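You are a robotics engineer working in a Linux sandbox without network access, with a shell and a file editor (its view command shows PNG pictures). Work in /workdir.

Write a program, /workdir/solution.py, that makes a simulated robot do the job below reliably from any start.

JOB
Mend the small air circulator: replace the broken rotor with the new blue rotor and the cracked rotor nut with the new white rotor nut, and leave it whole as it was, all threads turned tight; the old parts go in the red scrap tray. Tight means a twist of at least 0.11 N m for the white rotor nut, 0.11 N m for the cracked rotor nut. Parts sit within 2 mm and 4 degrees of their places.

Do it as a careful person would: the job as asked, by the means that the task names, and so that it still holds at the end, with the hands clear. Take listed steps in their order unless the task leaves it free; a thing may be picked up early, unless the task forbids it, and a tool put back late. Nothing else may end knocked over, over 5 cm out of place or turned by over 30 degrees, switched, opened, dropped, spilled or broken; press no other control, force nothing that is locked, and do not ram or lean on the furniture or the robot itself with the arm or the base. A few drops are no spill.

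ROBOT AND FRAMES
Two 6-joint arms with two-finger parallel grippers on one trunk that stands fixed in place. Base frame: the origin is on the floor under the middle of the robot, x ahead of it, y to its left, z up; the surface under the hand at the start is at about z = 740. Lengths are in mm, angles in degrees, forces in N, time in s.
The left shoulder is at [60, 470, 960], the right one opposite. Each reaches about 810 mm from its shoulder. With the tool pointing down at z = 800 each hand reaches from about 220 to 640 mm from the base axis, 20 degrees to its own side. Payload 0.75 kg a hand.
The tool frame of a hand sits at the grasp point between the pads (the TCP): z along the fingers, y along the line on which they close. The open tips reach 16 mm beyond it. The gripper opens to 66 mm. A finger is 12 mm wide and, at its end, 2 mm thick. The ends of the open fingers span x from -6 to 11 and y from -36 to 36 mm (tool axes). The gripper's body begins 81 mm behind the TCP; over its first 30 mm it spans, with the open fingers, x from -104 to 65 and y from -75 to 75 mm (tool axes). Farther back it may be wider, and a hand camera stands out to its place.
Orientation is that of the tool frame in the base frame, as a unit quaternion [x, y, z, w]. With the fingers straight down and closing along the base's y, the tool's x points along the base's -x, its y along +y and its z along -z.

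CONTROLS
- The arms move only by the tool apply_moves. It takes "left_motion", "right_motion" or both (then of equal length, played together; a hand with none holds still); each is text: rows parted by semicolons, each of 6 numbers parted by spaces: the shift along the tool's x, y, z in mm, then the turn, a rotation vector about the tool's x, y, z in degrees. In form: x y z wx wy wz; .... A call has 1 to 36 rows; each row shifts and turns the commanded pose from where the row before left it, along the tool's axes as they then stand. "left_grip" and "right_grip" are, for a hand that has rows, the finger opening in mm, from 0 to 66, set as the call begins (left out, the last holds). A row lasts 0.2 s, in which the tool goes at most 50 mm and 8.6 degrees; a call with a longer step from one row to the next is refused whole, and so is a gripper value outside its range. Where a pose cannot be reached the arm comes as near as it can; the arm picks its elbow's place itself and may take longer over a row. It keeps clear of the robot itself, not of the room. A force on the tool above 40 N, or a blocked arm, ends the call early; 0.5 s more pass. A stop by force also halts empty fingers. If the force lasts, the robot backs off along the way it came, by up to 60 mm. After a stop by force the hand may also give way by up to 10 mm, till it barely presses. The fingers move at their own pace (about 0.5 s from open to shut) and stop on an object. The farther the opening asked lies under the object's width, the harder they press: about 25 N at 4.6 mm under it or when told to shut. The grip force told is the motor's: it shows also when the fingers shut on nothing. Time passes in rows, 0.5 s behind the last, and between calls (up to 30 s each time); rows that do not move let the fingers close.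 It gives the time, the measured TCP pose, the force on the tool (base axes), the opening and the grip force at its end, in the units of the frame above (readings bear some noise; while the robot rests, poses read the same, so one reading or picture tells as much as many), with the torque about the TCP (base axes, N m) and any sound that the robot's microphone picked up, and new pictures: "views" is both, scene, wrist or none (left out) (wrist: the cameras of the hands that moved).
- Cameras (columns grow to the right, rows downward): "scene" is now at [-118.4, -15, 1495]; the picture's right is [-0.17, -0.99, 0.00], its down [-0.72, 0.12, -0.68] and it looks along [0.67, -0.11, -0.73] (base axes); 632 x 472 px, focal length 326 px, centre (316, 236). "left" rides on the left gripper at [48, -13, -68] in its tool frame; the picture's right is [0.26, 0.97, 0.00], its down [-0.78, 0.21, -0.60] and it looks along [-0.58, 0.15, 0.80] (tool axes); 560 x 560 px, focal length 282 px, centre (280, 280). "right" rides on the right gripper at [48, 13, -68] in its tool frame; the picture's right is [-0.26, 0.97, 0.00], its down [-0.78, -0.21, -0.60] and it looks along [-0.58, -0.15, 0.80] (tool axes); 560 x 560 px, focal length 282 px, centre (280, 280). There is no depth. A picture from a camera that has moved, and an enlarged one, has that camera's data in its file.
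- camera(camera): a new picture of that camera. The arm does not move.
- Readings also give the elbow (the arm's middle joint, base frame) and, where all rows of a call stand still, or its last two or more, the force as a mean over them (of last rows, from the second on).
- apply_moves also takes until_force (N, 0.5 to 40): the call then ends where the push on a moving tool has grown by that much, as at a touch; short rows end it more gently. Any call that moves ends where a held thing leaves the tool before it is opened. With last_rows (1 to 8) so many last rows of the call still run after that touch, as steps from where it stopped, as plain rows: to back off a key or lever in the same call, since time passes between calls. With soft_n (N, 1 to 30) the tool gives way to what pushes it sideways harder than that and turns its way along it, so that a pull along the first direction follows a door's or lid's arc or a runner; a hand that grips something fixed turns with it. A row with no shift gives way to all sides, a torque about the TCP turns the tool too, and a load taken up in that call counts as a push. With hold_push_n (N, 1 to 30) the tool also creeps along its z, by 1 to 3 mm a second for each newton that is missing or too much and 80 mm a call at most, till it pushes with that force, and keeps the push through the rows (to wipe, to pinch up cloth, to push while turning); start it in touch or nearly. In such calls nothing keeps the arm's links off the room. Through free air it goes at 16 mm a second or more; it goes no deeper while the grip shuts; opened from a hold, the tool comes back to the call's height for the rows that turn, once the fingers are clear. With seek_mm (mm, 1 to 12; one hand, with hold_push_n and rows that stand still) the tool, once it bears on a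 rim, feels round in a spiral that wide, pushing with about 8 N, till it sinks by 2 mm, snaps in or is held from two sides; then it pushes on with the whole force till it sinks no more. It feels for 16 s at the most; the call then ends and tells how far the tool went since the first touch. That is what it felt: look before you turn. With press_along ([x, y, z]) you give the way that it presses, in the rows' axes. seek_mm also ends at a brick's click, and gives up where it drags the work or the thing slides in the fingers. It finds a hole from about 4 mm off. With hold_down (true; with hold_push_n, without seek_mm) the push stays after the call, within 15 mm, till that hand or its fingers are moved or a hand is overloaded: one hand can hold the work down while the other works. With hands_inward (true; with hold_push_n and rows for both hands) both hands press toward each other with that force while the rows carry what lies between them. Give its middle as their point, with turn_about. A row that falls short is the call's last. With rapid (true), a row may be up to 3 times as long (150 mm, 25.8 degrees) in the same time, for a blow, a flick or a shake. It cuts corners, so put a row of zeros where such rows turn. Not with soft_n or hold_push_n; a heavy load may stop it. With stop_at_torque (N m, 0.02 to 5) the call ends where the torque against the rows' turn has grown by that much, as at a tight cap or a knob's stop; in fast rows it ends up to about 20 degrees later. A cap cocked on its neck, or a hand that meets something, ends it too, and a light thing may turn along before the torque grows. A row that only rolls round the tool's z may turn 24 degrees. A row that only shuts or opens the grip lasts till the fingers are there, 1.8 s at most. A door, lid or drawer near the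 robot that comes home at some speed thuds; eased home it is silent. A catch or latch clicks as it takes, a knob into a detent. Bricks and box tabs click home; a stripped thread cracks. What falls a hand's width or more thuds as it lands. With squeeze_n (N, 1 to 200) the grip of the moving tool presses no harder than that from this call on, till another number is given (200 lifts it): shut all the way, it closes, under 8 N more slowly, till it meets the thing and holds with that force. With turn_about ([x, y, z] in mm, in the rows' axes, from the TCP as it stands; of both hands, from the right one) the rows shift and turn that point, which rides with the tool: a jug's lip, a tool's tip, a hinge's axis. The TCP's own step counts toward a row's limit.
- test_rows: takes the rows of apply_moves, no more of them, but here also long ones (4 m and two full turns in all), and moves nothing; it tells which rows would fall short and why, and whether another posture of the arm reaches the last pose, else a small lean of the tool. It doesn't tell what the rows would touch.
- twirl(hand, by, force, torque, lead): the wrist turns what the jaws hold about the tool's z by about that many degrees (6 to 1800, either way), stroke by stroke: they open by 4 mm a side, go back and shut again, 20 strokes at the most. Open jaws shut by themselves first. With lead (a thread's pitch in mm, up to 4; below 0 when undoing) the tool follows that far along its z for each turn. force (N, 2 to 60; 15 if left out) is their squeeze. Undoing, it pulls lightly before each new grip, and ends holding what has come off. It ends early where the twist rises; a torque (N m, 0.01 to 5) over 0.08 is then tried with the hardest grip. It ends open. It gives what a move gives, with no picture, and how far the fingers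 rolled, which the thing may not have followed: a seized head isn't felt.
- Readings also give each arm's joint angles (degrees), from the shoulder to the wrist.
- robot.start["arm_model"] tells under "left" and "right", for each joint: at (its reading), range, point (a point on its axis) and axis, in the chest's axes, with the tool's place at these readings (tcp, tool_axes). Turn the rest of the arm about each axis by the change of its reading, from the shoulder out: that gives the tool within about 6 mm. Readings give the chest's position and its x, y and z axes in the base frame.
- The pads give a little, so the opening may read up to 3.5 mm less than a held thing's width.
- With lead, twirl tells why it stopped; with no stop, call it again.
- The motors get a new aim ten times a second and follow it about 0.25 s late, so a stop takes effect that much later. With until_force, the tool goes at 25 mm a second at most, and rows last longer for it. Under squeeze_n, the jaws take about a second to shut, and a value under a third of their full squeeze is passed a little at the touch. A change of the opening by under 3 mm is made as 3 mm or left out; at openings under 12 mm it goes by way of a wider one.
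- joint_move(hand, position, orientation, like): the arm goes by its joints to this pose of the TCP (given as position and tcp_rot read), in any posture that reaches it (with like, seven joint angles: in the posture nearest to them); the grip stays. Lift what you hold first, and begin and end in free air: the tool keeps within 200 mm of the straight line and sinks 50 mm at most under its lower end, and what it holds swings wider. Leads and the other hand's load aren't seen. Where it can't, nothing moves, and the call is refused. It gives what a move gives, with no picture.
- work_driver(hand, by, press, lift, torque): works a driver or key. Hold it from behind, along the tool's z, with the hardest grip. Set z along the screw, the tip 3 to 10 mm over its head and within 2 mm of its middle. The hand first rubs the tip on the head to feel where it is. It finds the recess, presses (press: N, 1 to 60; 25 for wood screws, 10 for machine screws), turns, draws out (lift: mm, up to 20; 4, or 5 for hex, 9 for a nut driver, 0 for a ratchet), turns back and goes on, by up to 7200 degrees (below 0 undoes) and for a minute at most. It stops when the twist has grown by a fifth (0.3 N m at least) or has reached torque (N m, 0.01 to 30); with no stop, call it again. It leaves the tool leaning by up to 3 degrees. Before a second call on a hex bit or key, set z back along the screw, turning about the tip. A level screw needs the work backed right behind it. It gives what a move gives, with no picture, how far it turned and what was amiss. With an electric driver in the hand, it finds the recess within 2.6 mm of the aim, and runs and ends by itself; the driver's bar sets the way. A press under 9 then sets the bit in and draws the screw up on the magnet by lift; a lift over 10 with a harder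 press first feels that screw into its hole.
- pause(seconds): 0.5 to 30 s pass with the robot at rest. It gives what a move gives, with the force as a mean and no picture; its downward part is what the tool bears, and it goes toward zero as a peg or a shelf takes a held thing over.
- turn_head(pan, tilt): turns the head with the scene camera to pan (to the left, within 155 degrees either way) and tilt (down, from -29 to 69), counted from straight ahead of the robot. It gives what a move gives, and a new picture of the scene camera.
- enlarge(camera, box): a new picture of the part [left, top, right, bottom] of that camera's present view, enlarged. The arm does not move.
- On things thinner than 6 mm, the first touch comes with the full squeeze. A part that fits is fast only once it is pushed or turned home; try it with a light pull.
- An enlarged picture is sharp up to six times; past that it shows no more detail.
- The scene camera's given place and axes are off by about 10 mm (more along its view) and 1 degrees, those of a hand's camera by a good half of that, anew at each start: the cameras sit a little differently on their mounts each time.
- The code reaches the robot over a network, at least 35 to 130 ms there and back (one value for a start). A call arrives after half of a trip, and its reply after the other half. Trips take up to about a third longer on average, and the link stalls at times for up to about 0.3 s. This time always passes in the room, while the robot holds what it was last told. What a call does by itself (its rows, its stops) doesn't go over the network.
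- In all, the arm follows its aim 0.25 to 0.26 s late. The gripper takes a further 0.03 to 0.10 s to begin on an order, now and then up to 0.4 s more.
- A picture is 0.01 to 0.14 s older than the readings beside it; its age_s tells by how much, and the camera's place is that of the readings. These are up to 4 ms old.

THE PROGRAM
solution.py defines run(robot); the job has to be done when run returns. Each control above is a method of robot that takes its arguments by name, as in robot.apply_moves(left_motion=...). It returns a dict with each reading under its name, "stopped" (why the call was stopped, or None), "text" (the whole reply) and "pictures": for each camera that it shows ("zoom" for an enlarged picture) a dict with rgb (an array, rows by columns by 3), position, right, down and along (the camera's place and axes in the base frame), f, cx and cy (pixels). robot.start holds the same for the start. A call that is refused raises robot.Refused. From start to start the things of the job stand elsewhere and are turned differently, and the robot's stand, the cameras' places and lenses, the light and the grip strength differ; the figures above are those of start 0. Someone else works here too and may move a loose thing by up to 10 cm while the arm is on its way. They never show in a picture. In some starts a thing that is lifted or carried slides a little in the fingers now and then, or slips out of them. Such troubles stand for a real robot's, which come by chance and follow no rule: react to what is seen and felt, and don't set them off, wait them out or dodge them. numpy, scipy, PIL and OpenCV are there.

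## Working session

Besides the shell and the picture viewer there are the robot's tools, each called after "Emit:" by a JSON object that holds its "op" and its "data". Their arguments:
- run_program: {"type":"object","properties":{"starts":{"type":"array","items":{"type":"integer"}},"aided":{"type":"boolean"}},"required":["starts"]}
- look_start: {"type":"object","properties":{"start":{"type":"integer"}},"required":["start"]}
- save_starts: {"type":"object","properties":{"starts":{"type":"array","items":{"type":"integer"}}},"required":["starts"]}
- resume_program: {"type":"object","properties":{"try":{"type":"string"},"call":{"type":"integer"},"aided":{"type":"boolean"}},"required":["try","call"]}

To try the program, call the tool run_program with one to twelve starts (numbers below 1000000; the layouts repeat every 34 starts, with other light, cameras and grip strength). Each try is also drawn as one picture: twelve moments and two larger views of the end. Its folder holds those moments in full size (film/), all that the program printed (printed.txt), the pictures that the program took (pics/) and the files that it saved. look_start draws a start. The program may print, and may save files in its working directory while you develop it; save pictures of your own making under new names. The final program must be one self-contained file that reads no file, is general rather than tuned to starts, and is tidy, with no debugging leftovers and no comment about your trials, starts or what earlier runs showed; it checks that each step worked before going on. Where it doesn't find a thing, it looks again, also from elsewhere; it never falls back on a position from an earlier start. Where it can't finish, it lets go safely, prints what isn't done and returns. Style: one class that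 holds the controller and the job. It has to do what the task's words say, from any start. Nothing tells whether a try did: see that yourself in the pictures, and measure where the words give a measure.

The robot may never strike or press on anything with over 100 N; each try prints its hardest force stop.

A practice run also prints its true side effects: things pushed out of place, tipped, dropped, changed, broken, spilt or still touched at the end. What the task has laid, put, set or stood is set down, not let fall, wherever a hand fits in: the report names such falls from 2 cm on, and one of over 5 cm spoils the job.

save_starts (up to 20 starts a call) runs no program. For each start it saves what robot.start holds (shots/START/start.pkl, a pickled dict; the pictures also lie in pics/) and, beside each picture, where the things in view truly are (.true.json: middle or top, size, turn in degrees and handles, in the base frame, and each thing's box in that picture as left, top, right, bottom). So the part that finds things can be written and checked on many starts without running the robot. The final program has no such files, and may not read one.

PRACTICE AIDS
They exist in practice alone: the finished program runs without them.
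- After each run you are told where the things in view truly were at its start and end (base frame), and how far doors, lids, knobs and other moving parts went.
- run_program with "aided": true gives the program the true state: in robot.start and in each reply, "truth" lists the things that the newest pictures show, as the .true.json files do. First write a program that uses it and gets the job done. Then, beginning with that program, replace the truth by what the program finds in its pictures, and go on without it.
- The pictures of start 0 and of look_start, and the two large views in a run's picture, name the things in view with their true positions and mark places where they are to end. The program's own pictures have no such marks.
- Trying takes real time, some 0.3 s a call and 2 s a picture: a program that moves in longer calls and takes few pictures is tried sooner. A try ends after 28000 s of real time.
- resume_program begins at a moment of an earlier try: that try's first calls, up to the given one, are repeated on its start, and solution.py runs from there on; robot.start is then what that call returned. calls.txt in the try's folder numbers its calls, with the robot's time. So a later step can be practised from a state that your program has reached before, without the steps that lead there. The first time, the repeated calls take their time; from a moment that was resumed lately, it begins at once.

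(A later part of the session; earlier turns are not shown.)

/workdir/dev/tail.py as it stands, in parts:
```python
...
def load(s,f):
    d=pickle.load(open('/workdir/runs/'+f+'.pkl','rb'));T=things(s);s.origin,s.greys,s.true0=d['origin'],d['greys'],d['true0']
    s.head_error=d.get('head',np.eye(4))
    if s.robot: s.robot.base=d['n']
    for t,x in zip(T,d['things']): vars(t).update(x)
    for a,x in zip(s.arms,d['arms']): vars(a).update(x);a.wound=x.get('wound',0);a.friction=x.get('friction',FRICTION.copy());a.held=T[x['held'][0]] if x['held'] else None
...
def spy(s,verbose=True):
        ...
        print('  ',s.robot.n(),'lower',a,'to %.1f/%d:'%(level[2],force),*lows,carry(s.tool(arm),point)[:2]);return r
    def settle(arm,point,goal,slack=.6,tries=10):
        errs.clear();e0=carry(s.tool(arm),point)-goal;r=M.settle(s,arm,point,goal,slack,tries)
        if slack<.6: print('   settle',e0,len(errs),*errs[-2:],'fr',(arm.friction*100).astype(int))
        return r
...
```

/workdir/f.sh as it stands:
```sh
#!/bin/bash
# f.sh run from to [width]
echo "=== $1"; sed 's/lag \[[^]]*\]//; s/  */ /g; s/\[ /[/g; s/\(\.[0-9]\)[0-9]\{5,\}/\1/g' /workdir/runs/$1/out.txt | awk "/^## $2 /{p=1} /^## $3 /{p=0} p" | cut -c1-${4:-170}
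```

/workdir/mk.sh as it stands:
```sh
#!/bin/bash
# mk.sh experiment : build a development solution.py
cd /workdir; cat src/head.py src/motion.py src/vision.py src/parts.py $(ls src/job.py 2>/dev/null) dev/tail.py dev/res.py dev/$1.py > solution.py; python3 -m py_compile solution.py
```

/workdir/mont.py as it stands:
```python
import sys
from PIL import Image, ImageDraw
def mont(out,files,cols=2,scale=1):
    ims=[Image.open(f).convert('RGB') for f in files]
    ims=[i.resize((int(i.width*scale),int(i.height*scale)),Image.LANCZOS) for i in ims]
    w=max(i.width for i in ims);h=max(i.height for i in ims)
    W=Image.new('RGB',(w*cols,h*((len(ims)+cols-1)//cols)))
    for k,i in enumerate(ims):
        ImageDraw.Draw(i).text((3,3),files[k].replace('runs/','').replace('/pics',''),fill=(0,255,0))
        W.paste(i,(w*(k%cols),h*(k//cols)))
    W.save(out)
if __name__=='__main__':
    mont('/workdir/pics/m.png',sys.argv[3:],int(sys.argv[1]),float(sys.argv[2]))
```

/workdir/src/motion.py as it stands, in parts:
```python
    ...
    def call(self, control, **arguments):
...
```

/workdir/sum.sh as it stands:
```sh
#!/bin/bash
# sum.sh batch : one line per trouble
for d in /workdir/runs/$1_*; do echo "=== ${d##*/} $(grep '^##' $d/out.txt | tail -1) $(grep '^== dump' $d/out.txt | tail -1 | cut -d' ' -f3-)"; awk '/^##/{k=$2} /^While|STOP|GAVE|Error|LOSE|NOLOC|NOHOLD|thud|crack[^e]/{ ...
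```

View /workdir/pics/m1.png

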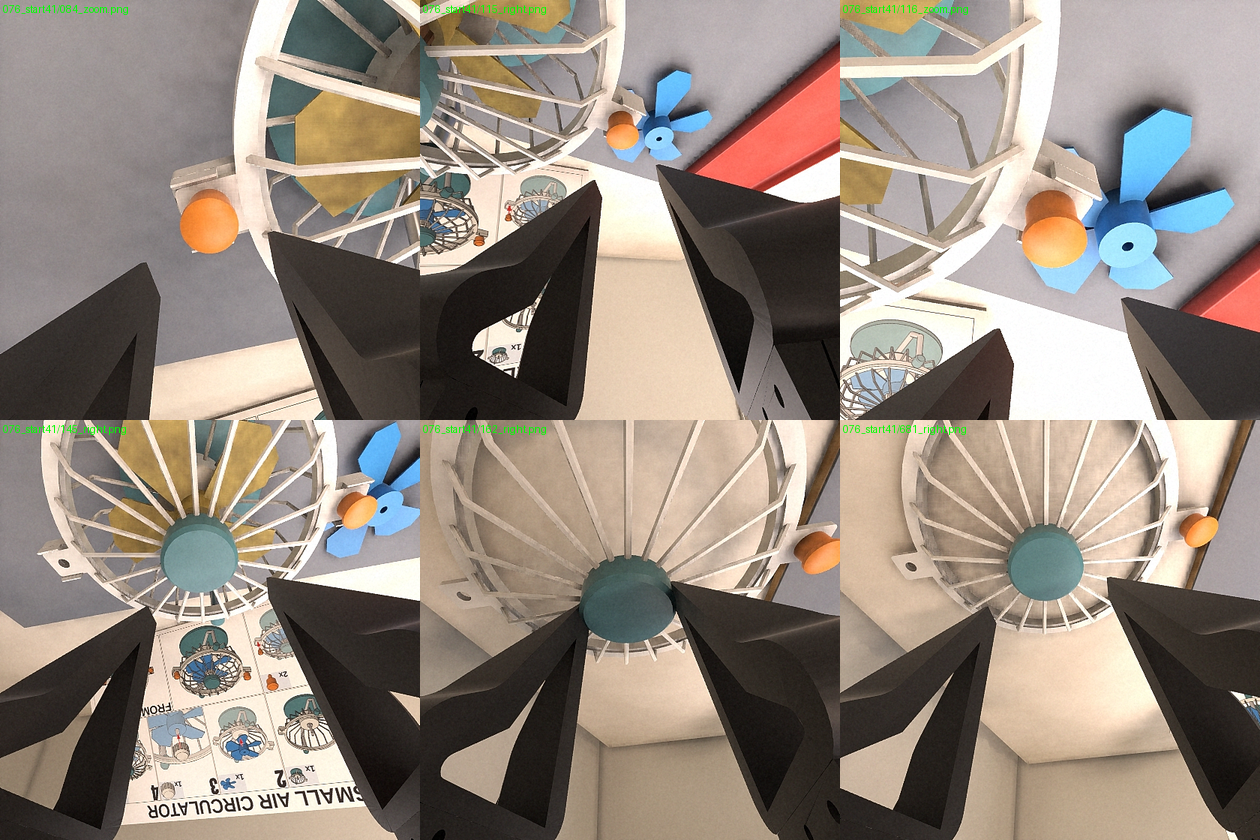

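```bash
cd /workdir && P=runs/076_start36/pics; python3 mont.py 4 0.6 $P/604_right.png $P/613_zoom.png $P/622_right.png $P/630_right.png $P/638_right.png $P/656_right.png $P/664_right.png $P/690_right.png $P/856_right.png $P/873_right.png $P/899_right.png $P/911_zoom.png
```

```text
(no output)
```

View /workdir/pics/m.png

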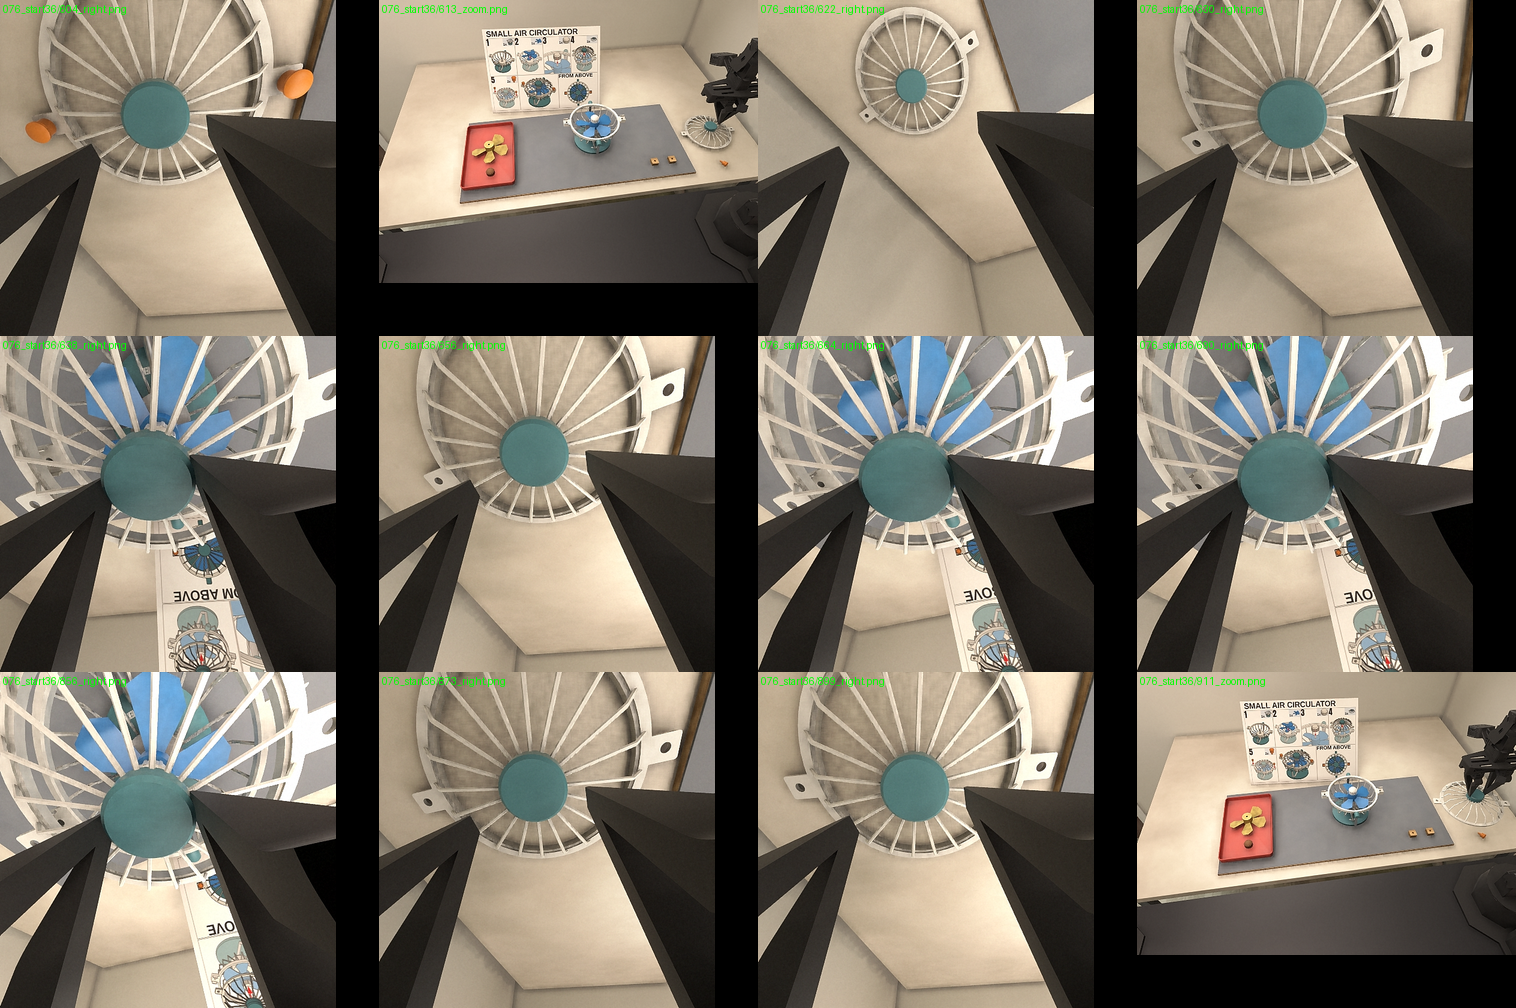

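```bash
cd /workdir && for d in runs/0[5-7]*; do [ -f $d/out.txt ] && awk -v d=${d##*/} '/^##/{k=$2} /shut/{sh=$0} /STOP/{st=$0} /LOSE/{print d,"["k"]",$0; print "     ",sh; print "     ",st; st=""}' $d/out.txt; done | sed 's/lag \[[^]]*\]//; s/  */ /g; s/\[ /[/g' | cut -c1-150 | head -90; ls -d runs/* | wc -l
```

```text
051_start3 [] LOSE guard [-0. 2.7 113.5] y-0.2 t0.1
 shut 92 pt [0.1 1.1 131.8] F [-0.5 -0.6 0. ] Mz 0.04 gap 40.7
 STOP 93 apply_moves stopped in row 4 (right hand): the held thing left the tool; the commanded pose is now the measured one
051_start3 [] print(' LOSE',arm.held.name,ps(s.tool(arm)@arm.held.in_hand));M.lose(s,arm)
 shut 92 pt [0.1 1.1 131.8] F [-0.5 -0.6 0. ] Mz 0.04 gap 40.7
 
055_start9 [7] LOSE blue rotor [50.5 178.4 118.4] y-21.5 t2.8
 shut 350 pt [51.8 180.5 22.7] F [5.5 6.2 1.4] Mz -0.06 gap 30.3
 STOP 352 apply_moves stopped in row 7 (right hand): the held thing left the tool; the commanded pose is now the measured one
067_start17 [] LOSE guard [-19.24 -421.88 6.49] y0.8 t0.2
 shut 114 pt [-17.82 -421.4 30.83] F [-1.1 0.4 0.3] Mz -0.05 gap 40.6
 STOP 115 apply_moves stopped in row 5 (right hand): the held thing left the tool; the commanded pose is now the measured one
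067_start17 [] print(' LOSE',arm.held.name,ps(s.tool(arm)@arm.held.in_hand));M.lose(s,arm)
 shut 114 pt [-17.82 -421.4 30.83] F [-1.1 0.4 0.3] Mz -0.05 gap 40.6
 
073_start26 [1] LOSE guard [-19.8 -409.4 133.9] y0.3 t0.1
 shut 450 pt [-22.8 -420.6 30.4] F [-0.5 0. 0.2] Mz -0.04 gap 40.3
 STOP 548 apply_moves stopped in row 18 (right hand): the held thing left the tool; the commanded pose is now the measured one
073_start26 [1] print(' LOSE',arm.held.name,ps(s.tool(arm)@arm.held.in_hand));M.lose(s,arm)
 shut 450 pt [-22.8 -420.6 30.4] F [-0.5 0. 0.2] Mz -0.04 gap 40.3
 
074_start26 [6] LOSE guard [-19.4 -420.4 73.7] y0.5 t0.2
 shut 604 pt [-19.8 -420.9 30.6] F [-0.2 0.4 0.6] Mz 0.02 gap 40.3
 STOP 606 apply_moves stopped in row 5 (right hand): the held thing left the tool; the commanded pose is now the measured one
217
```

```bash
cd /workdir && ls runs/076_start39/pics | grep png | tr '\n' ' ' | sed 's/.png//g' | cut -c380-; echo; sed -n '76,112p' runs/076_start41/calls.txt | awk '{printf "%s:%s:%s ",$1,$2,substr($4,1,3)}'
```

```text
t 259_right 273_right 282_right 290_right 297_zoom 308_zoom 316_zoom 319_zoom 327_zoom 331_right 332_right 341_right 352_left 360_zoom 363_left 371_zoom 375_left 388_left 398_right 410_right 411_right 413_zoom 415_right 416_right 439_right 440_right 477_right 478_right 480_zoom 482_right 483_right 515_right 516_right 521_zoom 529_zoom 530_right 571_right 576_right 577_zoom 589_right 597_right 606_right 613_right 620_right 627_right 635_right 669_right 680_right 681_zoom 684_right 688_right 699_right 701_right 720_right 722_right 733_right 734_right 735_zoom 736_zoom 740_right 747_zoom 750_right 754_right 760_zoom 763_right 767_right 773_zoom 776_right 780_right 787_zoom 790_right 794_right 798_zoom 801_right 805_right 806_zoom 825_right 826_zoom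 843_right 844_right 847_zoom 

76:142.0:app 77:143.2:app 78:144.5:app 79:146.2:app 80:147.4:app 81:148.6:app 82:149.8:app 83:151.1:app 84:152.3:app 85:153.5:app 86:154.7:app 87:155.9:app 88:157.8:app 89:159.4:app 90:160.2:joi 91:163.5:app 92:165.3:app 93:165.4:cam 94:165.6:enl 95:167.6:app 96:168.9:app 97:170.1:app 98:171.1:app 99:172.3:app 100:173.6:app 101:174.8:app 102:176.0:app 103:177.2:app 104:178.5:app 105:179.5:app 106:181.1:app 107:182.7:app 108:184.4:app 109:186.0:app 110:187.6:app 111:189.2:app 112:190.5:app 
```

```bash
cd /workdir && P=runs/076_start39/pics; python3 mont.py 3 0.8 $P/411_right.png $P/416_right.png $P/478_right.png $P/740_right.png $P/794_right.png $P/805_right.png; ./mk.sh y2
```

```text
(no output)
```

View /workdir/pics/m.png

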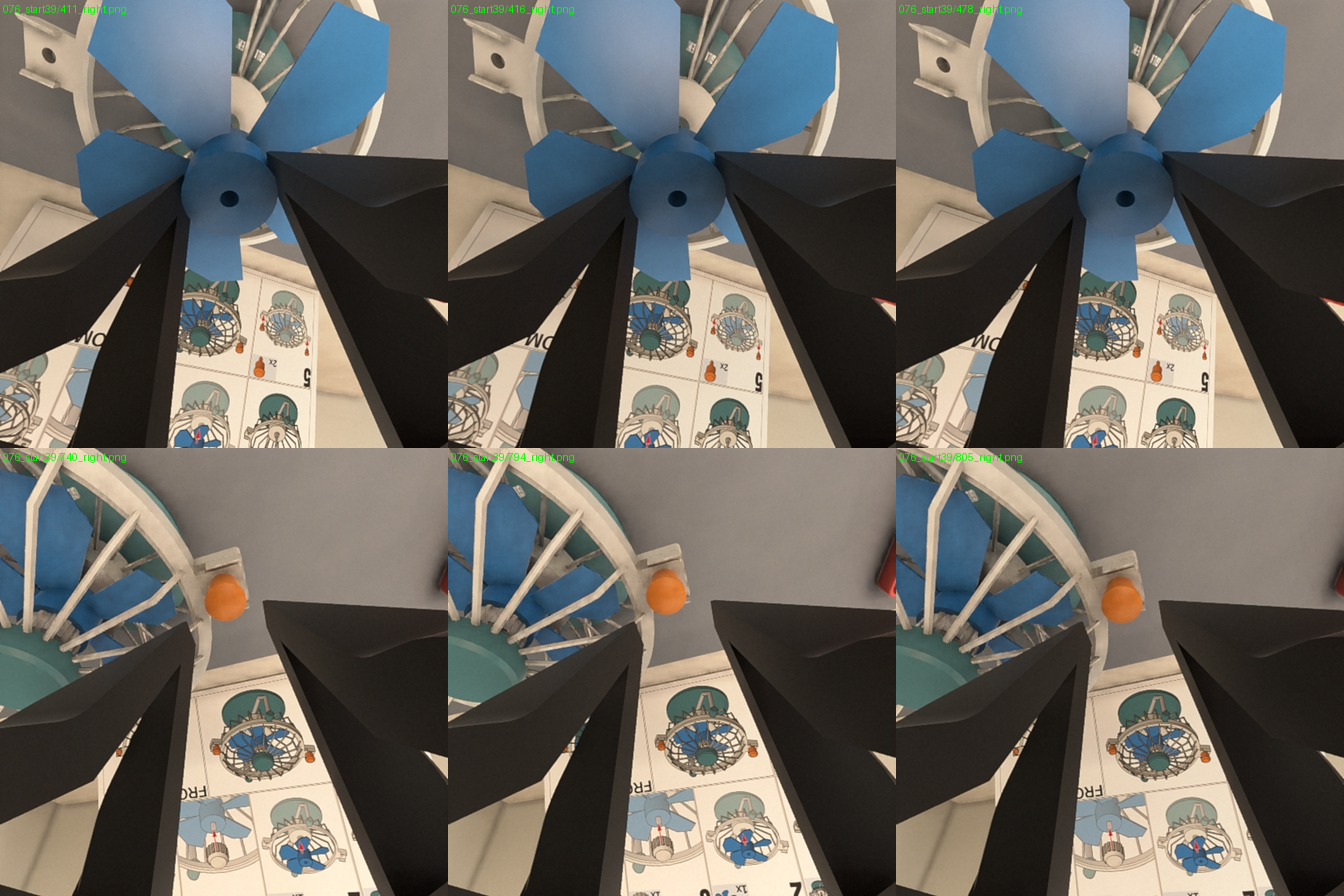

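Emit:
{"op": "run_program", "data": {"starts": [41,39,38,43,44,45,46,48], "aided": true}}

```text
start 41: the program ran to its end; ended at 278 s after 157 calls; force stops 0; side effects: none; picture: runs/077_start41/film.png
truly, at the start (base frame, mm): blue rotor middle [520.0, 139.0, 763.0], turned -90.0 degrees; front guard middle [470.0, -35.0, 864.0], turned -90.0 degrees; white rotor nut middle [310.0, -227.0, 758.0], turned 81.0 degrees; guard pin middle [470.0, 57.0, 854.0], turned -90.0 degrees; guard pin middle [470.0, -127.0, 854.0], turned -90.0 degrees; broken rotor middle [463.0, -38.0, 835.0], turned -90.0 degrees; red scrap tray top [450.0, 319.0, 753.0], turned -90.0 degrees; small fan body middle [470.0, -35.0, 804.0], turned -90.0 degrees; fan parts board middle [450.0, 30.0, 750.0], turned -90.0 degrees; red scrap tray middle [450.0, 319.0, 760.0], turned -90.0 degrees
truly, at the end (base frame, mm): blue rotor middle [520.0, 139.0, 763.0], turned -90.0 degrees; front guard middle [454.0, -158.0, 827.0], turned -81.0 degrees; white rotor nut middle [322.0, -255.0, 758.0], turned 80.0 degrees; guard pin middle [446.0, -111.0, 865.0], turned -55.0 degrees; guard pin middle [426.0, -274.0, 756.0], turned -55.0 degrees; broken rotor middle [463.0, -39.0, 835.0], turned -90.0 degrees; cracked rotor nut middle [470.0, -35.0, 858.0], turned -90.0 degrees; red scrap tray top [450.0, 319.0, 753.0], turned -90.0 degrees; small fan body middle [470.0, -35.0, 804.0], turned -90.0 degrees; fan parts board middle [450.0, 30.0, 750.0], turned -90.0 degrees; red scrap tray middle [450.0, 319.0, 760.0], turned -90.0 degrees; small air circulator leaflet middle [767.0, -83.0, 873.0], turned -81.0 degrees

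start 39: the program ran to its end; ended at 279 s after 174 calls; force stops 0; side effects: none; picture: runs/077_start39/film.png
truly, at the start (base frame, mm): blue rotor middle [520.0, 39.0, 763.0], turned -90.0 degrees; front guard middle [470.0, -135.0, 864.0], turned -90.0 degrees; white rotor nut middle [303.0, -200.0, 758.0], turned 144.0 degrees; guard pin middle [470.0, -227.0, 854.0], turned -90.0 degrees; broken rotor middle [463.0, -138.0, 835.0], turned -90.0 degrees; cracked rotor nut middle [470.0, -135.0, 858.0], turned -90.0 degrees; red scrap tray top [450.0, 219.0, 753.0], turned -90.0 degrees; red scrap tray middle [450.0, 219.0, 760.0], turned -90.0 degrees; fan parts board middle [450.0, -70.0, 750.0], turned -90.0 degrees; small fan body middle [470.0, -135.0, 804.0], turned -90.0 degrees
truly, at the end (base frame, mm): blue rotor middle [520.0, 39.0, 763.0], turned -90.0 degrees; front guard middle [451.0, -555.0, 761.0], turned -90.0 degrees; white rotor nut middle [303.0, -200.0, 758.0], turned 144.0 degrees; guard pin middle [451.0, -464.0, 752.0], turned -90.0 degrees; guard pin middle [450.0, -648.0, 752.0], turned -89.0 degrees; broken rotor middle [463.0, -138.0, 835.0], turned -90.0 degrees; cracked rotor nut middle [470.0, -135.0, 859.0], turned -153.0 degrees; red scrap tray top [450.0, 219.0, 753.0], turned -90.0 degrees; small fan body middle [470.0, -135.0, 804.0], turned -90.0 degrees; fan parts board middle [450.0, -70.0, 750.0], turned -90.0 degrees; small air circulator leaflet middle [751.0, -91.0, 873.0], turned -91.0 degrees; red scrap tray middle [450.0, 219.0, 760.0], turned -90.0 degrees

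start 38: the program ran to its end; ended at 267 s after 166 calls; force stops 0; side effects: none; picture: runs/077_start38/film.png
truly, at the start (base frame, mm): blue rotor middle [570.0, -61.0, 763.0], turned -90.0 degrees; front guard middle [520.0, -235.0, 864.0], turned -90.0 degrees; white rotor nut middle [428.0, -437.0, 758.0], turned -89.0 degrees; guard pin middle [520.0, -143.0, 854.0], turned -90.0 degrees; guard pin middle [520.0, -327.0, 854.0], turned -90.0 degrees; broken rotor middle [513.0, -238.0, 835.0], turned -90.0 degrees; red scrap tray top [500.0, 119.0, 753.0], turned -90.0 degrees; red scrap tray middle [500.0, 119.0, 760.0], turned -90.0 degrees; fan parts board middle [500.0, -170.0, 750.0], turned -90.0 degrees; small fan body middle [520.0, -235.0, 804.0], turned -90.0 degrees
truly, at the end (base frame, mm): blue rotor middle [570.0, -61.0, 763.0], turned -90.0 degrees; front guard middle [499.0, -653.0, 761.0], turned -90.0 degrees; white rotor nut middle [428.0, -437.0, 758.0], turned -89.0 degrees; guard pin middle [498.0, -561.0, 752.0], turned -73.0 degrees; broken rotor middle [513.0, -239.0, 835.0], turned -90.0 degrees; cracked rotor nut middle [520.0, -235.0, 859.0], turned -172.0 degrees; red scrap tray top [500.0, 119.0, 753.0], turned -90.0 degrees; small fan body middle [520.0, -235.0, 804.0], turned -90.0 degrees; fan parts board middle [500.0, -170.0, 750.0], turned -90.0 degrees; small air circulator leaflet middle [807.0, -189.0, 873.0], turned -86.0 degrees; red scrap tray middle [500.0, 119.0, 760.0], turned -90.0 degrees

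start 43: the program ran to its end; ended at 258 s after 153 calls; force stops 0; side effects: none; picture: runs/077_start43/film.png
truly, at the start (base frame, mm): blue rotor middle [470.0, -11.0, 763.0], turned -90.0 degrees; front guard middle [420.0, -185.0, 864.0], turned -90.0 degrees; white rotor nut middle [427.0, -346.0, 758.0], turned 66.0 degrees; guard pin middle [420.0, -93.0, 854.0], turned -90.0 degrees; guard pin middle [420.0, -277.0, 854.0], turned -90.0 degrees; broken rotor middle [413.0, -188.0, 835.0], turned -90.0 degrees; cracked rotor nut middle [420.0, -185.0, 858.0], turned -90.0 degrees; red scrap tray top [400.0, 169.0, 753.0], turned -90.0 degrees; red scrap tray middle [400.0, 169.0, 760.0], turned -90.0 degrees; fan parts board middle [400.0, -120.0, 750.0], turned -90.0 degrees; small fan body middle [420.0, -185.0, 804.0], turned -90.0 degrees
truly, at the end (base frame, mm): blue rotor middle [470.0, -11.0, 763.0], turned -90.0 degrees; front guard middle [401.0, -605.0, 761.0], turned -90.0 degrees; white rotor nut middle [427.0, -346.0, 758.0], turned 66.0 degrees; guard pin middle [402.0, -513.0, 752.0], turned -92.0 degrees; guard pin middle [401.0, -697.0, 752.0], turned -104.0 degrees; broken rotor middle [413.0, -188.0, 835.0], turned -90.0 degrees; cracked rotor nut middle [420.0, -185.0, 859.0], turned -155.0 degrees; red scrap tray top [400.0, 169.0, 753.0], turned -90.0 degrees; small fan body middle [420.0, -185.0, 804.0], turned -90.0 degrees; fan parts board middle [400.0, -120.0, 750.0], turned -90.0 degrees; small air circulator leaflet middle [708.0, -196.0, 873.0], turned -97.0 degrees; red scrap tray middle [400.0, 169.0, 760.0], turned -90.0 degrees

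start 44: the program ran to its end; ended at 265 s after 156 calls; force stops 0; side effects: none; picture: runs/077_start44/film.png
truly, at the start (base frame, mm): blue rotor middle [520.0, 39.0, 763.0], turned -90.0 degrees; front guard middle [470.0, -135.0, 864.0], turned -90.0 degrees; white rotor nut middle [317.0, -222.0, 758.0], turned 149.0 degrees; guard pin middle [470.0, -43.0, 854.0], turned -90.0 degrees; guard pin middle [470.0, -227.0, 854.0], turned -90.0 degrees; broken rotor middle [463.0, -138.0, 835.0], turned -90.0 degrees; cracked rotor nut middle [470.0, -135.0, 858.0], turned -90.0 degrees; red scrap tray top [450.0, 219.0, 753.0], turned -90.0 degrees; small fan body middle [470.0, -135.0, 804.0], turned -90.0 degrees; fan parts board middle [450.0, -70.0, 750.0], turned -90.0 degrees; red scrap tray middle [450.0, 219.0, 760.0], turned -90.0 degrees
truly, at the end (base frame, mm): blue rotor middle [520.0, 39.0, 763.0], turned -90.0 degrees; front guard middle [450.0, -553.0, 761.0], turned -90.0 degrees; white rotor nut middle [317.0, -222.0, 758.0], turned 149.0 degrees; guard pin middle [449.0, -461.0, 752.0], turned -80.0 degrees; guard pin middle [449.0, -645.0, 752.0], turned -98.0 degrees; broken rotor middle [463.0, -138.0, 835.0], turned -90.0 degrees; cracked rotor nut middle [470.0, -135.0, 859.0], turned -154.0 degrees; red scrap tray top [450.0, 219.0, 753.0], turned -90.0 degrees; small fan body middle [470.0, -135.0, 804.0], turned -90.0 degrees; fan parts board middle [450.0, -70.0, 750.0], turned -90.0 degrees; small air circulator leaflet middle [770.0, -103.0, 873.0], turned -97.0 degrees; red scrap tray middle [450.0, 219.0, 760.0], turned -90.0 degrees

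start 45: the program ran to its end; ended at 257 s after 155 calls; force stops 0; side effects: none; picture: runs/077_start45/film.png
truly, at the start (base frame, mm): blue rotor middle [371.0, 56.0, 763.0], turned 97.0 degrees; front guard middle [420.0, -135.0, 864.0], turned -90.0 degrees; white rotor nut middle [273.0, -216.0, 758.0], turned -54.0 degrees; guard pin middle [420.0, -227.0, 854.0], turned -90.0 degrees; broken rotor middle [413.0, -138.0, 835.0], turned -90.0 degrees; cracked rotor nut middle [420.0, -135.0, 858.0], turned -90.0 degrees; red scrap tray top [400.0, 219.0, 753.0], turned -90.0 degrees; small fan body middle [420.0, -135.0, 804.0], turned -90.0 degrees; fan parts board middle [400.0, -70.0, 750.0], turned -90.0 degrees; red scrap tray middle [400.0, 219.0, 760.0], turned -90.0 degrees
truly, at the end (base frame, mm): blue rotor middle [371.0, 56.0, 763.0], turned 97.0 degrees; front guard middle [399.0, -555.0, 761.0], turned -89.0 degrees; white rotor nut middle [273.0, -216.0, 758.0], turned -54.0 degrees; guard pin middle [398.0, -462.0, 752.0], turned -88.0 degrees; guard pin middle [401.0, -647.0, 753.0], turned -102.0 degrees; broken rotor middle [412.0, -138.0, 835.0], turned -91.0 degrees; cracked rotor nut middle [419.0, -135.0, 859.0], turned -156.0 degrees; red scrap tray top [400.0, 219.0, 753.0], turned -90.0 degrees; small fan body middle [419.0, -135.0, 804.0], turned -91.0 degrees; fan parts board middle [400.0, -70.0, 750.0], turned -90.0 degrees; small air circulator leaflet middle [714.0, -107.0, 873.0], turned -92.0 degrees; red scrap tray middle [400.0, 219.0, 760.0], turned -90.0 degrees

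start 46: the program ran to its end; ended at 263 s after 156 calls; force stops 0; side effects: none; picture: runs/077_start46/film.png
truly, at the start (base frame, mm): blue rotor middle [570.0, -61.0, 763.0], turned -90.0 degrees; front guard middle [520.0, -235.0, 864.0], turned -90.0 degrees; white rotor nut middle [499.0, -397.0, 758.0], turned -98.0 degrees; guard pin middle [520.0, -143.0, 854.0], turned -90.0 degrees; guard pin middle [520.0, -327.0, 854.0], turned -90.0 degrees; broken rotor middle [513.0, -238.0, 835.0], turned -90.0 degrees; cracked rotor nut middle [520.0, -235.0, 858.0], turned -90.0 degrees; red scrap tray top [500.0, 119.0, 753.0], turned -90.0 degrees; small fan body middle [520.0, -235.0, 804.0], turned -90.0 degrees; red scrap tray middle [500.0, 119.0, 760.0], turned -90.0 degrees; fan parts board middle [500.0, -170.0, 750.0], turned -90.0 degrees
truly, at the end (base frame, mm): blue rotor middle [570.0, -61.0, 763.0], turned -90.0 degrees; front guard middle [501.0, -655.0, 761.0], turned -90.0 degrees; white rotor nut middle [499.0, -397.0, 758.0], turned -98.0 degrees; guard pin middle [499.0, -563.0, 752.0], turned -80.0 degrees; broken rotor middle [513.0, -238.0, 835.0], turned -90.0 degrees; cracked rotor nut middle [520.0, -235.0, 859.0], turned -160.0 degrees; red scrap tray top [500.0, 119.0, 753.0], turned -90.0 degrees; small fan body middle [520.0, -235.0, 804.0], turned -90.0 degrees; fan parts board middle [500.0, -170.0, 750.0], turned -90.0 degrees; small air circulator leaflet middle [797.0, -272.0, 873.0], turned -95.0 degrees; red scrap tray middle [500.0, 119.0, 760.0], turned -90.0 degrees

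start 48: the program ran to its end; ended at 266 s after 154 calls; force stops 0; side effects: none; picture: runs/077_start48/film.png
truly, at the start (base frame, mm): blue rotor middle [470.0, -61.0, 763.0], turned -90.0 degrees; front guard middle [420.0, -235.0, 864.0], turned -90.0 degrees; white rotor nut middle [383.0, -407.0, 758.0], turned 135.0 degrees; guard pin middle [420.0, -327.0, 854.0], turned -90.0 degrees; broken rotor middle [413.0, -238.0, 835.0], turned -90.0 degrees; red scrap tray top [400.0, 119.0, 753.0], turned -90.0 degrees; red scrap tray middle [400.0, 119.0, 760.0], turned -90.0 degrees; fan parts board middle [400.0, -170.0, 750.0], turned -90.0 degrees; small fan body middle [420.0, -235.0, 804.0], turned -90.0 degrees
truly, at the end (base frame, mm): blue rotor middle [470.0, -61.0, 763.0], turned -90.0 degrees; front guard middle [399.0, -654.0, 761.0], turned -90.0 degrees; white rotor nut middle [383.0, -407.0, 758.0], turned 135.0 degrees; guard pin middle [399.0, -562.0, 753.0], turned -122.0 degrees; guard pin middle [399.0, -745.0, 752.0], turned -81.0 degrees; broken rotor middle [413.0, -239.0, 835.0], turned -90.0 degrees; cracked rotor nut middle [420.0, -235.0, 859.0], turned -159.0 degrees; red scrap tray top [400.0, 119.0, 753.0], turned -90.0 degrees; small fan body middle [420.0, -235.0, 804.0], turned -90.0 degrees; fan parts board middle [400.0, -170.0, 750.0], turned -90.0 degrees; small air circulator leaflet middle [717.0, -255.0, 873.0], turned -96.0 degrees; red scrap tray middle [400.0, 119.0, 760.0], turned -90.0 degrees
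```

```bash
cd /workdir; ./sum.sh 077
```

```text
=== 077_start38 ## 2 putting the cracked rotor nut in the tray s02 call 130 t 213.3
 [2] if not s.attempt(name,noisy): print('GAVE UP');return
 [2] TypeError: spy.<locals>.settle() takes from 3 to 5 positional arguments but 6 were given
=== 077_start39 ## 2 putting the cracked rotor nut in the tray s02 call 133 t 218.4
 [2] if not s.attempt(name,noisy): print('GAVE UP');return
 [2] TypeError: spy.<locals>.settle() takes from 3 to 5 positional arguments but 6 were given
=== 077_start41 ## 1 taking off the guard s01 call 61 t 120.4
 [1] STOP 123 apply_moves stopped in row 8 (right hand): the held thing left the tool; the commanded pose is now the measured one
 [1] SOUND 123 thud
 [1] LOSE guard [-8.1 -142.9 133.3] y1.1 t1.9
 [1] While taking off the guard: the guard slipped out of the fingers.
 [1] While taking off the guard: the right hand finds no way to hold the guard.
 [1] While taking off the guard: the right hand finds no way to hold the guard.
 [1] While taking off the guard: the right hand finds no way to hold the guard.
 [1] While taking off the guard: the right hand finds no way to hold the guard.
 [1] While taking off the guard: the right hand finds no way to hold the guard.
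 [1] GAVE UP
=== 077_start43 ## 2 putting the cracked rotor nut in the tray s02 call 118 t 203.8
 [2] if not s.attempt(name,noisy): print('GAVE UP');return
 [2] TypeError: spy.<locals>.settle() takes from 3 to 5 positional arguments but 6 were given
=== 077_start44 ## 2 putting the cracked rotor nut in the tray s02 call 120 t 208.4
 [2] if not s.attempt(name,noisy): print('GAVE UP');return
 [2] TypeError: spy.<locals>.settle() takes from 3 to 5 positional arguments but 6 were given
=== 077_start45 ## 2 putting the cracked rotor nut in the tray s02 call 121 t 204.2
 [2] if not s.attempt(name,noisy): print('GAVE UP');return
 [2] TypeError: spy.<locals>.settle() takes from 3 to 5 positional arguments but 6 were given
=== 077_start46 ## 2 putting the cracked rotor nut in the tray s02 call 122 t 208.8
 [2] if not s.attempt(name,noisy): print('GAVE UP');return
 [2] TypeError: spy.<locals>.settle() takes from 3 to 5 positional arguments but 6 were given
=== 077_start48 ## 2 putting the cracked rotor nut in the tray s02 call 123 t 214.8
 [2] if not s.attempt(name,noisy): print('GAVE UP');return
 [2] TypeError: spy.<locals>.settle() takes from 3 to 5 positional arguments but 6 were given
```

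```bash
cd /workdir && sed -i 's/def settle(arm,point,goal,slack=.6,tries=10):/def settle(arm,point,goal,slack,*a):/; s/r=M.settle(s,arm,point,goal,slack,tries)/r=M.settle(s,arm,point,goal,slack,*a)/' dev/tail.py; grep -E 'hold guard|shut|LOSE' runs/073_start26/out.txt | sed 's/lag \[[^]]*\]//; s/  */ /g; s/\[ /[/g' | cut -c1-140 | tail -12; python3 - <<'E'
import pickle
for run,a,b in (('077_start41',118,126),('074_start26',602,609),('073_start26',544,550)):
    L=pickle.load(open('/workdir/runs/%s/log.pkl'%run,'rb'))
    for k in range(a,min(b,len(L))):
        n,kw,r,_=L[k]
        if 'right_position' in r: print(run,k,n,len(kw.get('right_motion','').split(';')),kw.get('right_grip'),r['t'],r['right_position'],r['right_finger_gap'],r['right_finger_force'],r.get('heard'))
print(L[548][2]['text'][:600])
E
grep -h 'hold guard' runs/07[4-7]*/out.txt | sed 's/  */ /g; s/\[ /[/g' | cut -c1-80
```

```text
 293 hold guard h54 s0.47 o1 d [-0. 0.2 2.2] [-0.5 0.4 0.5] [0.5 0.7 126. ] y-2.3 t0.7 T [1, 1, 124] y-2 t1
 313 hold guard h84 s0.82 o0 d [0. 0. 0.1] [0. 0. 0.] [0.3 0.7 121. ] y-0.2 t0.0 T [0, 1, 121] y0 t0
 339 hold guard h86 s0.81 o0 d [-0.5 -0.3 -0.3] [-0.3 0.2 0.5] [1.6 1. 127.3] y0.4 t1.1 T [1, 0, 126] y0 t1
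 358 hold guard h95 s0.92 o0 d [0.3 0. 0.1] [0.3 -0.1 -0.5] [-0.5 -0. 121.6] y-0.5 t0.4 T [0, 0, 121] y-1 t0
 397 hold guard h83 s0.81 o0 d [0.3 -1. -0.1] [-0.9 -0.2 0.5] [1.4 0.6 125.8] y-0.2 t1.0 T [1, 0, 125] y0 t1
 436 hold guard h73 s0.69 o1 d [0.6 -0.4 0.5] [0.2 -0.2 -0.5] [-19.1 -422.4 21.4] y-0.4 t0.6 T [-19, -421, 20] y0 t0
 shut 450 pt [-22.8 -420.6 30.4] F [-0.5 0. 0.2] Mz -0.04 gap 40.3
 455 hold guard h68 s0.62 o3 d [0.6 0.1 3.2] [0.6 0.3 5.3] [0.3 -0.8 120.5] y-3.5 t0.4 T [0, -1, 120] y-3 t1
 484 hold guard h100 s0.86 o0 d [-0.5 -0.8 -0.3] [-0.5 0.1 0.3] [-0.9 -1.2 120.9] y-0.1 t0.4 T [-1, -1, 121] y0 t0
 516 hold guard h101 s0.86 o0 d [-0. 0.1 0. ] [0. -0. 0.] [-0.4 -0.6 124.6] y-0.2 t0.3 T [-1, -1, 124] y0 t1
 LOSE guard [-19.8 -409.4 133.9] y0.3 t0.1
 print(' LOSE',arm.held.name,ps(s.tool(arm)@arm.held.in_hand));M.lose(s,arm)
077_start41 118 apply_moves 1 0.0 199.4 [466.2, -30.2, 897.9] 40.3 32.4 None
077_start41 119 apply_moves 3 None 200.6 [465.9, -31.0, 899.8] 40.3 32.6 None
077_start41 120 apply_moves 3 None 201.9 [467.1, -29.9, 902.6] 40.3 33.1 None
077_start41 121 apply_moves 6 None 203.7 [466.3, -31.0, 919.5] 40.3 33.5 None
077_start41 122 apply_moves 6 None 205.5 [466.1, -31.4, 938.3] 40.3 32.9 None
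077_start41 123 apply_moves 22 None 208.4 [460.2, -173.2, 936.2] 0.0 23.2 thud
077_start41 124 joint_move 1 None 209.3 [458.9, -174.3, 931.5] 0.0 23.1 None
077_start41 125 apply_moves 17 None 213.3 [341.4, -473.9, 989.0] 0.0 23.4 None
074_start26 602 apply_moves 7 None 974.1 [448.8, -456.3, 789.3] 54.6 0.1 None
074_start26 603 apply_moves 3 None 975.2 [448.5, -457.2, 788.8] 54.6 0.1 None
074_start26 604 apply_moves 1 0.0 976.7 [448.5, -456.8, 788.9] 40.3 33.1 None
074_start26 605 apply_moves 5 None 978.3 [448.4, -456.0, 803.3] 40.3 33.4 None
074_start26 606 apply_moves 11 None 980.3 [448.6, -455.8, 871.4] 0.0 25.4 None
074_start26 607 apply_moves 3 None 981.6 [449.6, -455.6, 871.8] 0.0 24.9 None
074_start26 608 apply_moves 7 None 983.6 [453.5, -455.8, 918.2] 0.0 26.0 None
073_start26 544 apply_moves 3 None 726.7 [470.1, -43.1, 896.0] 40.0 31.8 None
073_start26 546 apply_moves 6 None 728.6 [469.7, -43.6, 917.5] 40.0 31.9 None
073_start26 547 apply_moves 6 None 730.4 [468.7, -43.9, 931.3] 40.0 32.2 None
073_start26 548 apply_moves 21 None 734.9 [447.6, -444.9, 936.5] 0.0 23.6 thud, thud
t: 734.9
left_position: [319.2, 471.4, 987.4]
left_tcp_rot: [-0.002, 1.0, 0.001, -0.005]
left_wrist_force: [1.7, 0.1, 1.0]
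left_ft_torque: [0.08, 0.02, -0.02]
left_finger_gap: 65.9
left_finger_force: 0.0
left_joint angles: [-0.2, -16.6, 0.0, 121.5, -0.1, 75.7, 0.0]
left_elbow: [31.9, 469.9, 1265.0]
right_position: [447.6, -444.9, 936.5]
right_tcp_rot: [-0.092, 0.991, 0.018, 0.1]
right_wrist_force: [1.1, -0.2, -0.2]
right_ft_torque: [0.0, -0.03, 0.05]
right_finger_gap: 0.0
right_finger_force: 23.6
right_joint angles: [2.4, 3.1, 0.0, 111.3, 3.2, 54.3, -9.9]
right_elbow: [135.8, -466.8, 1255.9]
r
 121 hold guard h138 s0.88 o0 d [0.2 -0.3 0.2] [0.4 0.1 0.1] [-20.8 -419.2 21.2]
 584 hold guard h140 s0.90 o0 d [-0. -0.5 0.3] [-0.7 0. -0.1] [-2.2 -2.8 124.2] 
 123 hold guard h165 s0.89 o1 d [-0.8 -0.2 -0.4] [-0.5 0.1 0.2] [-18.5 -420.3 20
 575 hold guard h169 s0.95 o1 d [0.4 -0.1 2.9] [0. -0.2 0.5] [-2.7 -3.5 122.7] y
 118 hold guard h114 s0.85 o0 d [0. -0.3 0. ] [-0.4 0. 0.1] [-19.6 -419. 20.4] y
 576 hold guard h120 s0.92 o0 d [0.2 -0.2 0.2] [-0.8 -0.1 0.3] [-0.8 -1.2 124. ]
 120 hold guard h116 s0.85 o0 d [-0.3 -0.1 -0.1] [-0.1 0. 0.6] [-20.8 -420.3 20.
 539 hold guard h133 s0.94 o0 d [0.1 -0. 0.4] [-0.7 -0.3 0.3] [-4.3 -6. 124.3] y
 129 hold guard h76 s0.66 o1 d [0.1 4. 0.2] [1.6 -0. -0.2] [-18.8 -419.1 22.1] y
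 635 hold guard h91 s0.81 o0 d [-0.1 0.8 -0. ] [0.5 -0.1 -1.2] [-8.8 -6.8 126.8]
 658 hold guard h96 s0.83 o0 d [0.1 0. 0.1] [-0.3 -0.1 0.4] [-7.2 -6.7 118.3] y0
 121 hold guard h99 s0.79 o4 d [-0.8 -0.2 -0.9] [-0.5 0.4 -1.8] [-21.4 -417.8 22
 118 hold guard h60 s0.45 o2 d [-0.2 -0.2 4.8] [-0.3 0.1 0.5] [-21.1 -420.3 20.9
 610 hold guard h131 s0.94 o0 d [0.2 0.3 -0.5] [-0.2 -0.2 -0.5] [-0.1 1.1 126.7]
 124 hold guard h123 s0.79 o0 d [0.3 -0.3 0.5] [0.4 0.1 -0.1] [-21.2 -420.8 20. 
 575 hold guard h141 s0.89 o0 d [0.4 0.3 0.3] [-0.2 -0.5 -0.4] [-5.1 -3.3 122.4]
 127 hold guard h87 s0.70 o0 d [-0.3 -0.3 0. ] [-0.4 0. 0.5] [-20.3 -418.7 19.4]
 130 hold guard h85 s0.82 o0 d [0.1 -0.2 -0.1] [-0.3 0.3 -0.1] [-21.5 -421.1 20.
 115 hold guard h104 s0.75 o0 d [-0.4 1.2 -0.2] [-0. 0.1 0.8] [-19.9 -420.6 18.9
 117 hold guard h142 s0.84 o2 d [-0.8 -0. -0.3] [-0.3 -0.1 0.3] [-20.2 -420.5 20
 118 hold guard h70 s0.47 o2 d [-0. -0.2 6.4] [-0.4 -0.1 1.9] [-20.6 -419.8 18.5
 119 hold guard h131 s0.90 o0 d [-0. -0.4 0.4] [0.3 0.1 0.1] [-20.7 -420.7 21.6]
 120 hold guard h96 s0.69 o0 d [0.1 -0.2 0.3] [-0.4 -0.1 0.3] [-20.5 -420.5 20.5
```

```bash
cd /workdir && awk 'NR>=92&&NR<=128{printf "%s:%.1f:%s ",$1,$2-p,substr($4,1,3)} {p=$2}' runs/076_start41/calls.txt; echo; ./f.sh 077_start41 1 2 220 | head -24; cat > dev/p7.py <<'E'
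def main(s):
    print(s.now['text'][-900:])
    s.call('camera',camera='right');s.call('enlarge',camera='scene',box=[280,190,400,280])
    print([(t['centre'],t['tilt']) for t in s.robot.log[-1][2]['truth'] if 'pin' in t['name'] or 'body' in t['name']])
E
./mk.sh p7
```

```text
92:1.8:app 93:0.1:cam 94:0.2:enl 95:2.0:app 96:1.3:app 97:1.2:app 98:1.0:app 99:1.2:app 100:1.3:app 101:1.2:app 102:1.2:app 103:1.2:app 104:1.3:app 105:1.0:app 106:1.6:app 107:1.6:app 108:1.7:app 109:1.6:app 110:1.6:app 111:1.6:app 112:1.3:app 113:1.2:app 114:1.2:app 115:1.9:app 116:2.0:app 117:0.8:joi 118:3.9:app 119:0.1:cam 120:2.0:app 121:1.3:app 122:1.2:app 123:1.2:app 124:1.2:app 125:1.3:app 126:1.5:app 127:1.2:app 128:1.2:app 
=== 077_start41
## 1 taking off the guard
 61 approach right guard pin hd 0 lean 0 roll 0
 65 loc fan h38 s1.00 o0 [-0. -0.2 -0.2] y0.1 t0.0 T [0, 0, 0] y0 t0
 66 loc guard pin h39 s1.00 o0 [-0. -92.2 93.1] y0.1 t0.0 T [0, -92, 93] y0 t0
 77 lower [-0.6 -92.3 113.4] to 106.0/4: 111.9/1.1 110.5/0.4 108.4/1.6 108.4/1.2 108.3/3.8 108.3/4.5 108.2/11.2 [0.1 -92.1]
 SOUND 78 pop
 shut 78 pt [-0.5 -92.1 108.6] F [-2.7 -1.7 8.5] Mz 0.01 gap 13.9
 80 creep [-1. -91.9 111.1] 0 err [-0.1 -0.2 -1.8] Fz -1.1
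 81 creep [-1. -91.9 111.1] -2 err [0. -0. -1.6] Fz -2.6
 81 lower [-0.9 -91.9 109.5] to 111.6/2: [-0.9 -91.9]
 84 approach right guard pin hd 45 lean 24 roll 0
 89 loc fan h48 s0.89 o1 [-0.7 -0.5 0.3] y0.2 t0.3 T [0, 0, 0] y0 t0
 90 loc guard pin h45 s0.74 o0 [-0. 91.8 92.9] y0.2 t0.1 T [0, 92, 93] y0 t0
 100 lower [-0.1 90.7 119. ] to 106.0/4: 114.6/-0.4 114.3/-0.1 113.7/1.0 113.5/2.8 113.4/3.9 [0.7 92.3]
 shut 101 pt [0.7 92.4 113.4] F [-5.5 -6.2 5.1] Mz 0.01 gap 15.5
 SOUND 102 pop
 104 creep [-0.1 91.7 116.3] 0 err [0.4 0.1 1.9] Fz 0.1
 105 lower [0.3 91.7 118.2] to 116.8/2: 115.2/0.0 [-0. 91.5]
 108 approach right guard hd 4 lean 15 roll 0
 112 loc fan's rim h93 s0.92 o0 [0.4 -0.5 -0.1] y0.2 t0.0 T [0, 0, 0] y0 t0
 shut 118 pt [-0.1 -0.4 134.1] F [-3.9 -7.1 0.6] Mz -0.03 gap 40.3
 119 creep [0.3 -0.3 98.9] 0 err [-0.5 -1. -3.1] Fz -2.4
 120 creep [0.3 -0.3 98.9] -2 err [1.1 0.3 -0.3] Fz -2.6
```

```bash
cd /workdir && awk 'NR>=60&&NR<=93{printf "%s:%.1f:%s ",$1,$2-p,substr($4,1,3)} {p=$2}' runs/076_start41/calls.txt; echo; python3 - <<'E'
import pickle
L=pickle.load(open('/workdir/runs/077_start41/log.pkl','rb'))
print([(k,round(L[k][2]['t']-L[k-1][2].get('t',0),1),L[k][1].get('right_grip')) for k in range(67,88) if 't' in L[k][2]])
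E
```

```text
60:0.2:enl 61:0.3:enl 62:1.2:joi 63:4.7:app 64:1.8:app 65:0.1:cam 66:0.2:enl 67:2.0:app 68:1.3:app 69:1.2:app 70:1.2:app 71:1.0:app 72:1.5:app 73:1.2:app 74:1.2:app 75:1.2:app 76:1.3:app 77:1.2:app 78:1.3:app 79:1.7:app 80:1.2:app 81:1.2:app 82:1.2:app 83:1.3:app 84:1.2:app 85:1.2:app 86:1.2:app 87:1.2:app 88:1.9:app 89:1.6:app 90:0.8:joi 91:3.3:app 92:1.8:app 93:0.1:cam 
[(67, 131.0, None), (68, 1.3, None), (69, 1.2, None), (70, 1.0, 18.3), (71, 1.3, None), (72, 1.2, None), (73, 1.2, None), (74, 1.2, None), (75, 1.3, None), (76, 1.2, None), (77, 1.2, None), (78, 1.1, 0.0), (79, 1.6, None), (80, 1.2, None), (81, 1.2, None), (82, 1.3, None), (83, 1.2, 24.3), (84, 1.8, None), (85, 2.1, None), (86, 0.8, None), (87, 3.4, 28.3)]
```

Emit:
{"op": "resume_program", "data": {"try": "076_start41", "call": 78, "aided": true}}

```text
start 41: the program ran to its end; ended at 145 s after 2 calls; force stops 1, the hardest at 40 N; side effects: sf pin1 is still touched; picture: runs/078_start41/film.png
truly, at the start (base frame, mm): blue rotor middle [520.0, 139.0, 763.0], turned -90.0 degrees; front guard middle [470.0, -35.0, 864.0], turned -90.0 degrees; white rotor nut middle [310.0, -227.0, 758.0], turned 81.0 degrees; guard pin middle [470.0, 57.0, 854.0], turned -90.0 degrees; guard pin middle [470.0, -127.0, 854.0], turned -90.0 degrees; broken rotor middle [463.0, -38.0, 835.0], turned -90.0 degrees; red scrap tray top [450.0, 319.0, 753.0], turned -90.0 degrees; small fan body middle [470.0, -35.0, 804.0], turned -90.0 degrees; fan parts board middle [450.0, 30.0, 750.0], turned -90.0 degrees; red scrap tray middle [450.0, 319.0, 760.0], turned -90.0 degrees
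truly, at the end (base frame, mm): blue rotor middle [520.0, 139.0, 763.0], turned -90.0 degrees; front guard middle [470.0, -36.0, 864.0], turned -90.0 degrees; white rotor nut middle [310.0, -227.0, 758.0], turned 81.0 degrees; guard pin middle [470.0, 57.0, 854.0], turned -90.0 degrees; guard pin middle [470.0, -127.0, 854.0], turned -90.0 degrees; broken rotor middle [463.0, -38.0, 835.0], turned -90.0 degrees; cracked rotor nut middle [470.0, -35.0, 858.0], turned -90.0 degrees; red scrap tray top [450.0, 319.0, 753.0], turned -90.0 degrees; small fan body middle [470.0, -35.0, 804.0], turned -90.0 degrees; fan parts board middle [450.0, 30.0, 750.0], turned -90.0 degrees; small air circulator leaflet middle [767.0, -83.0, 873.0], turned -81.0 degrees; red scrap tray middle [450.0, 319.0, 760.0], turned -90.0 degrees
```

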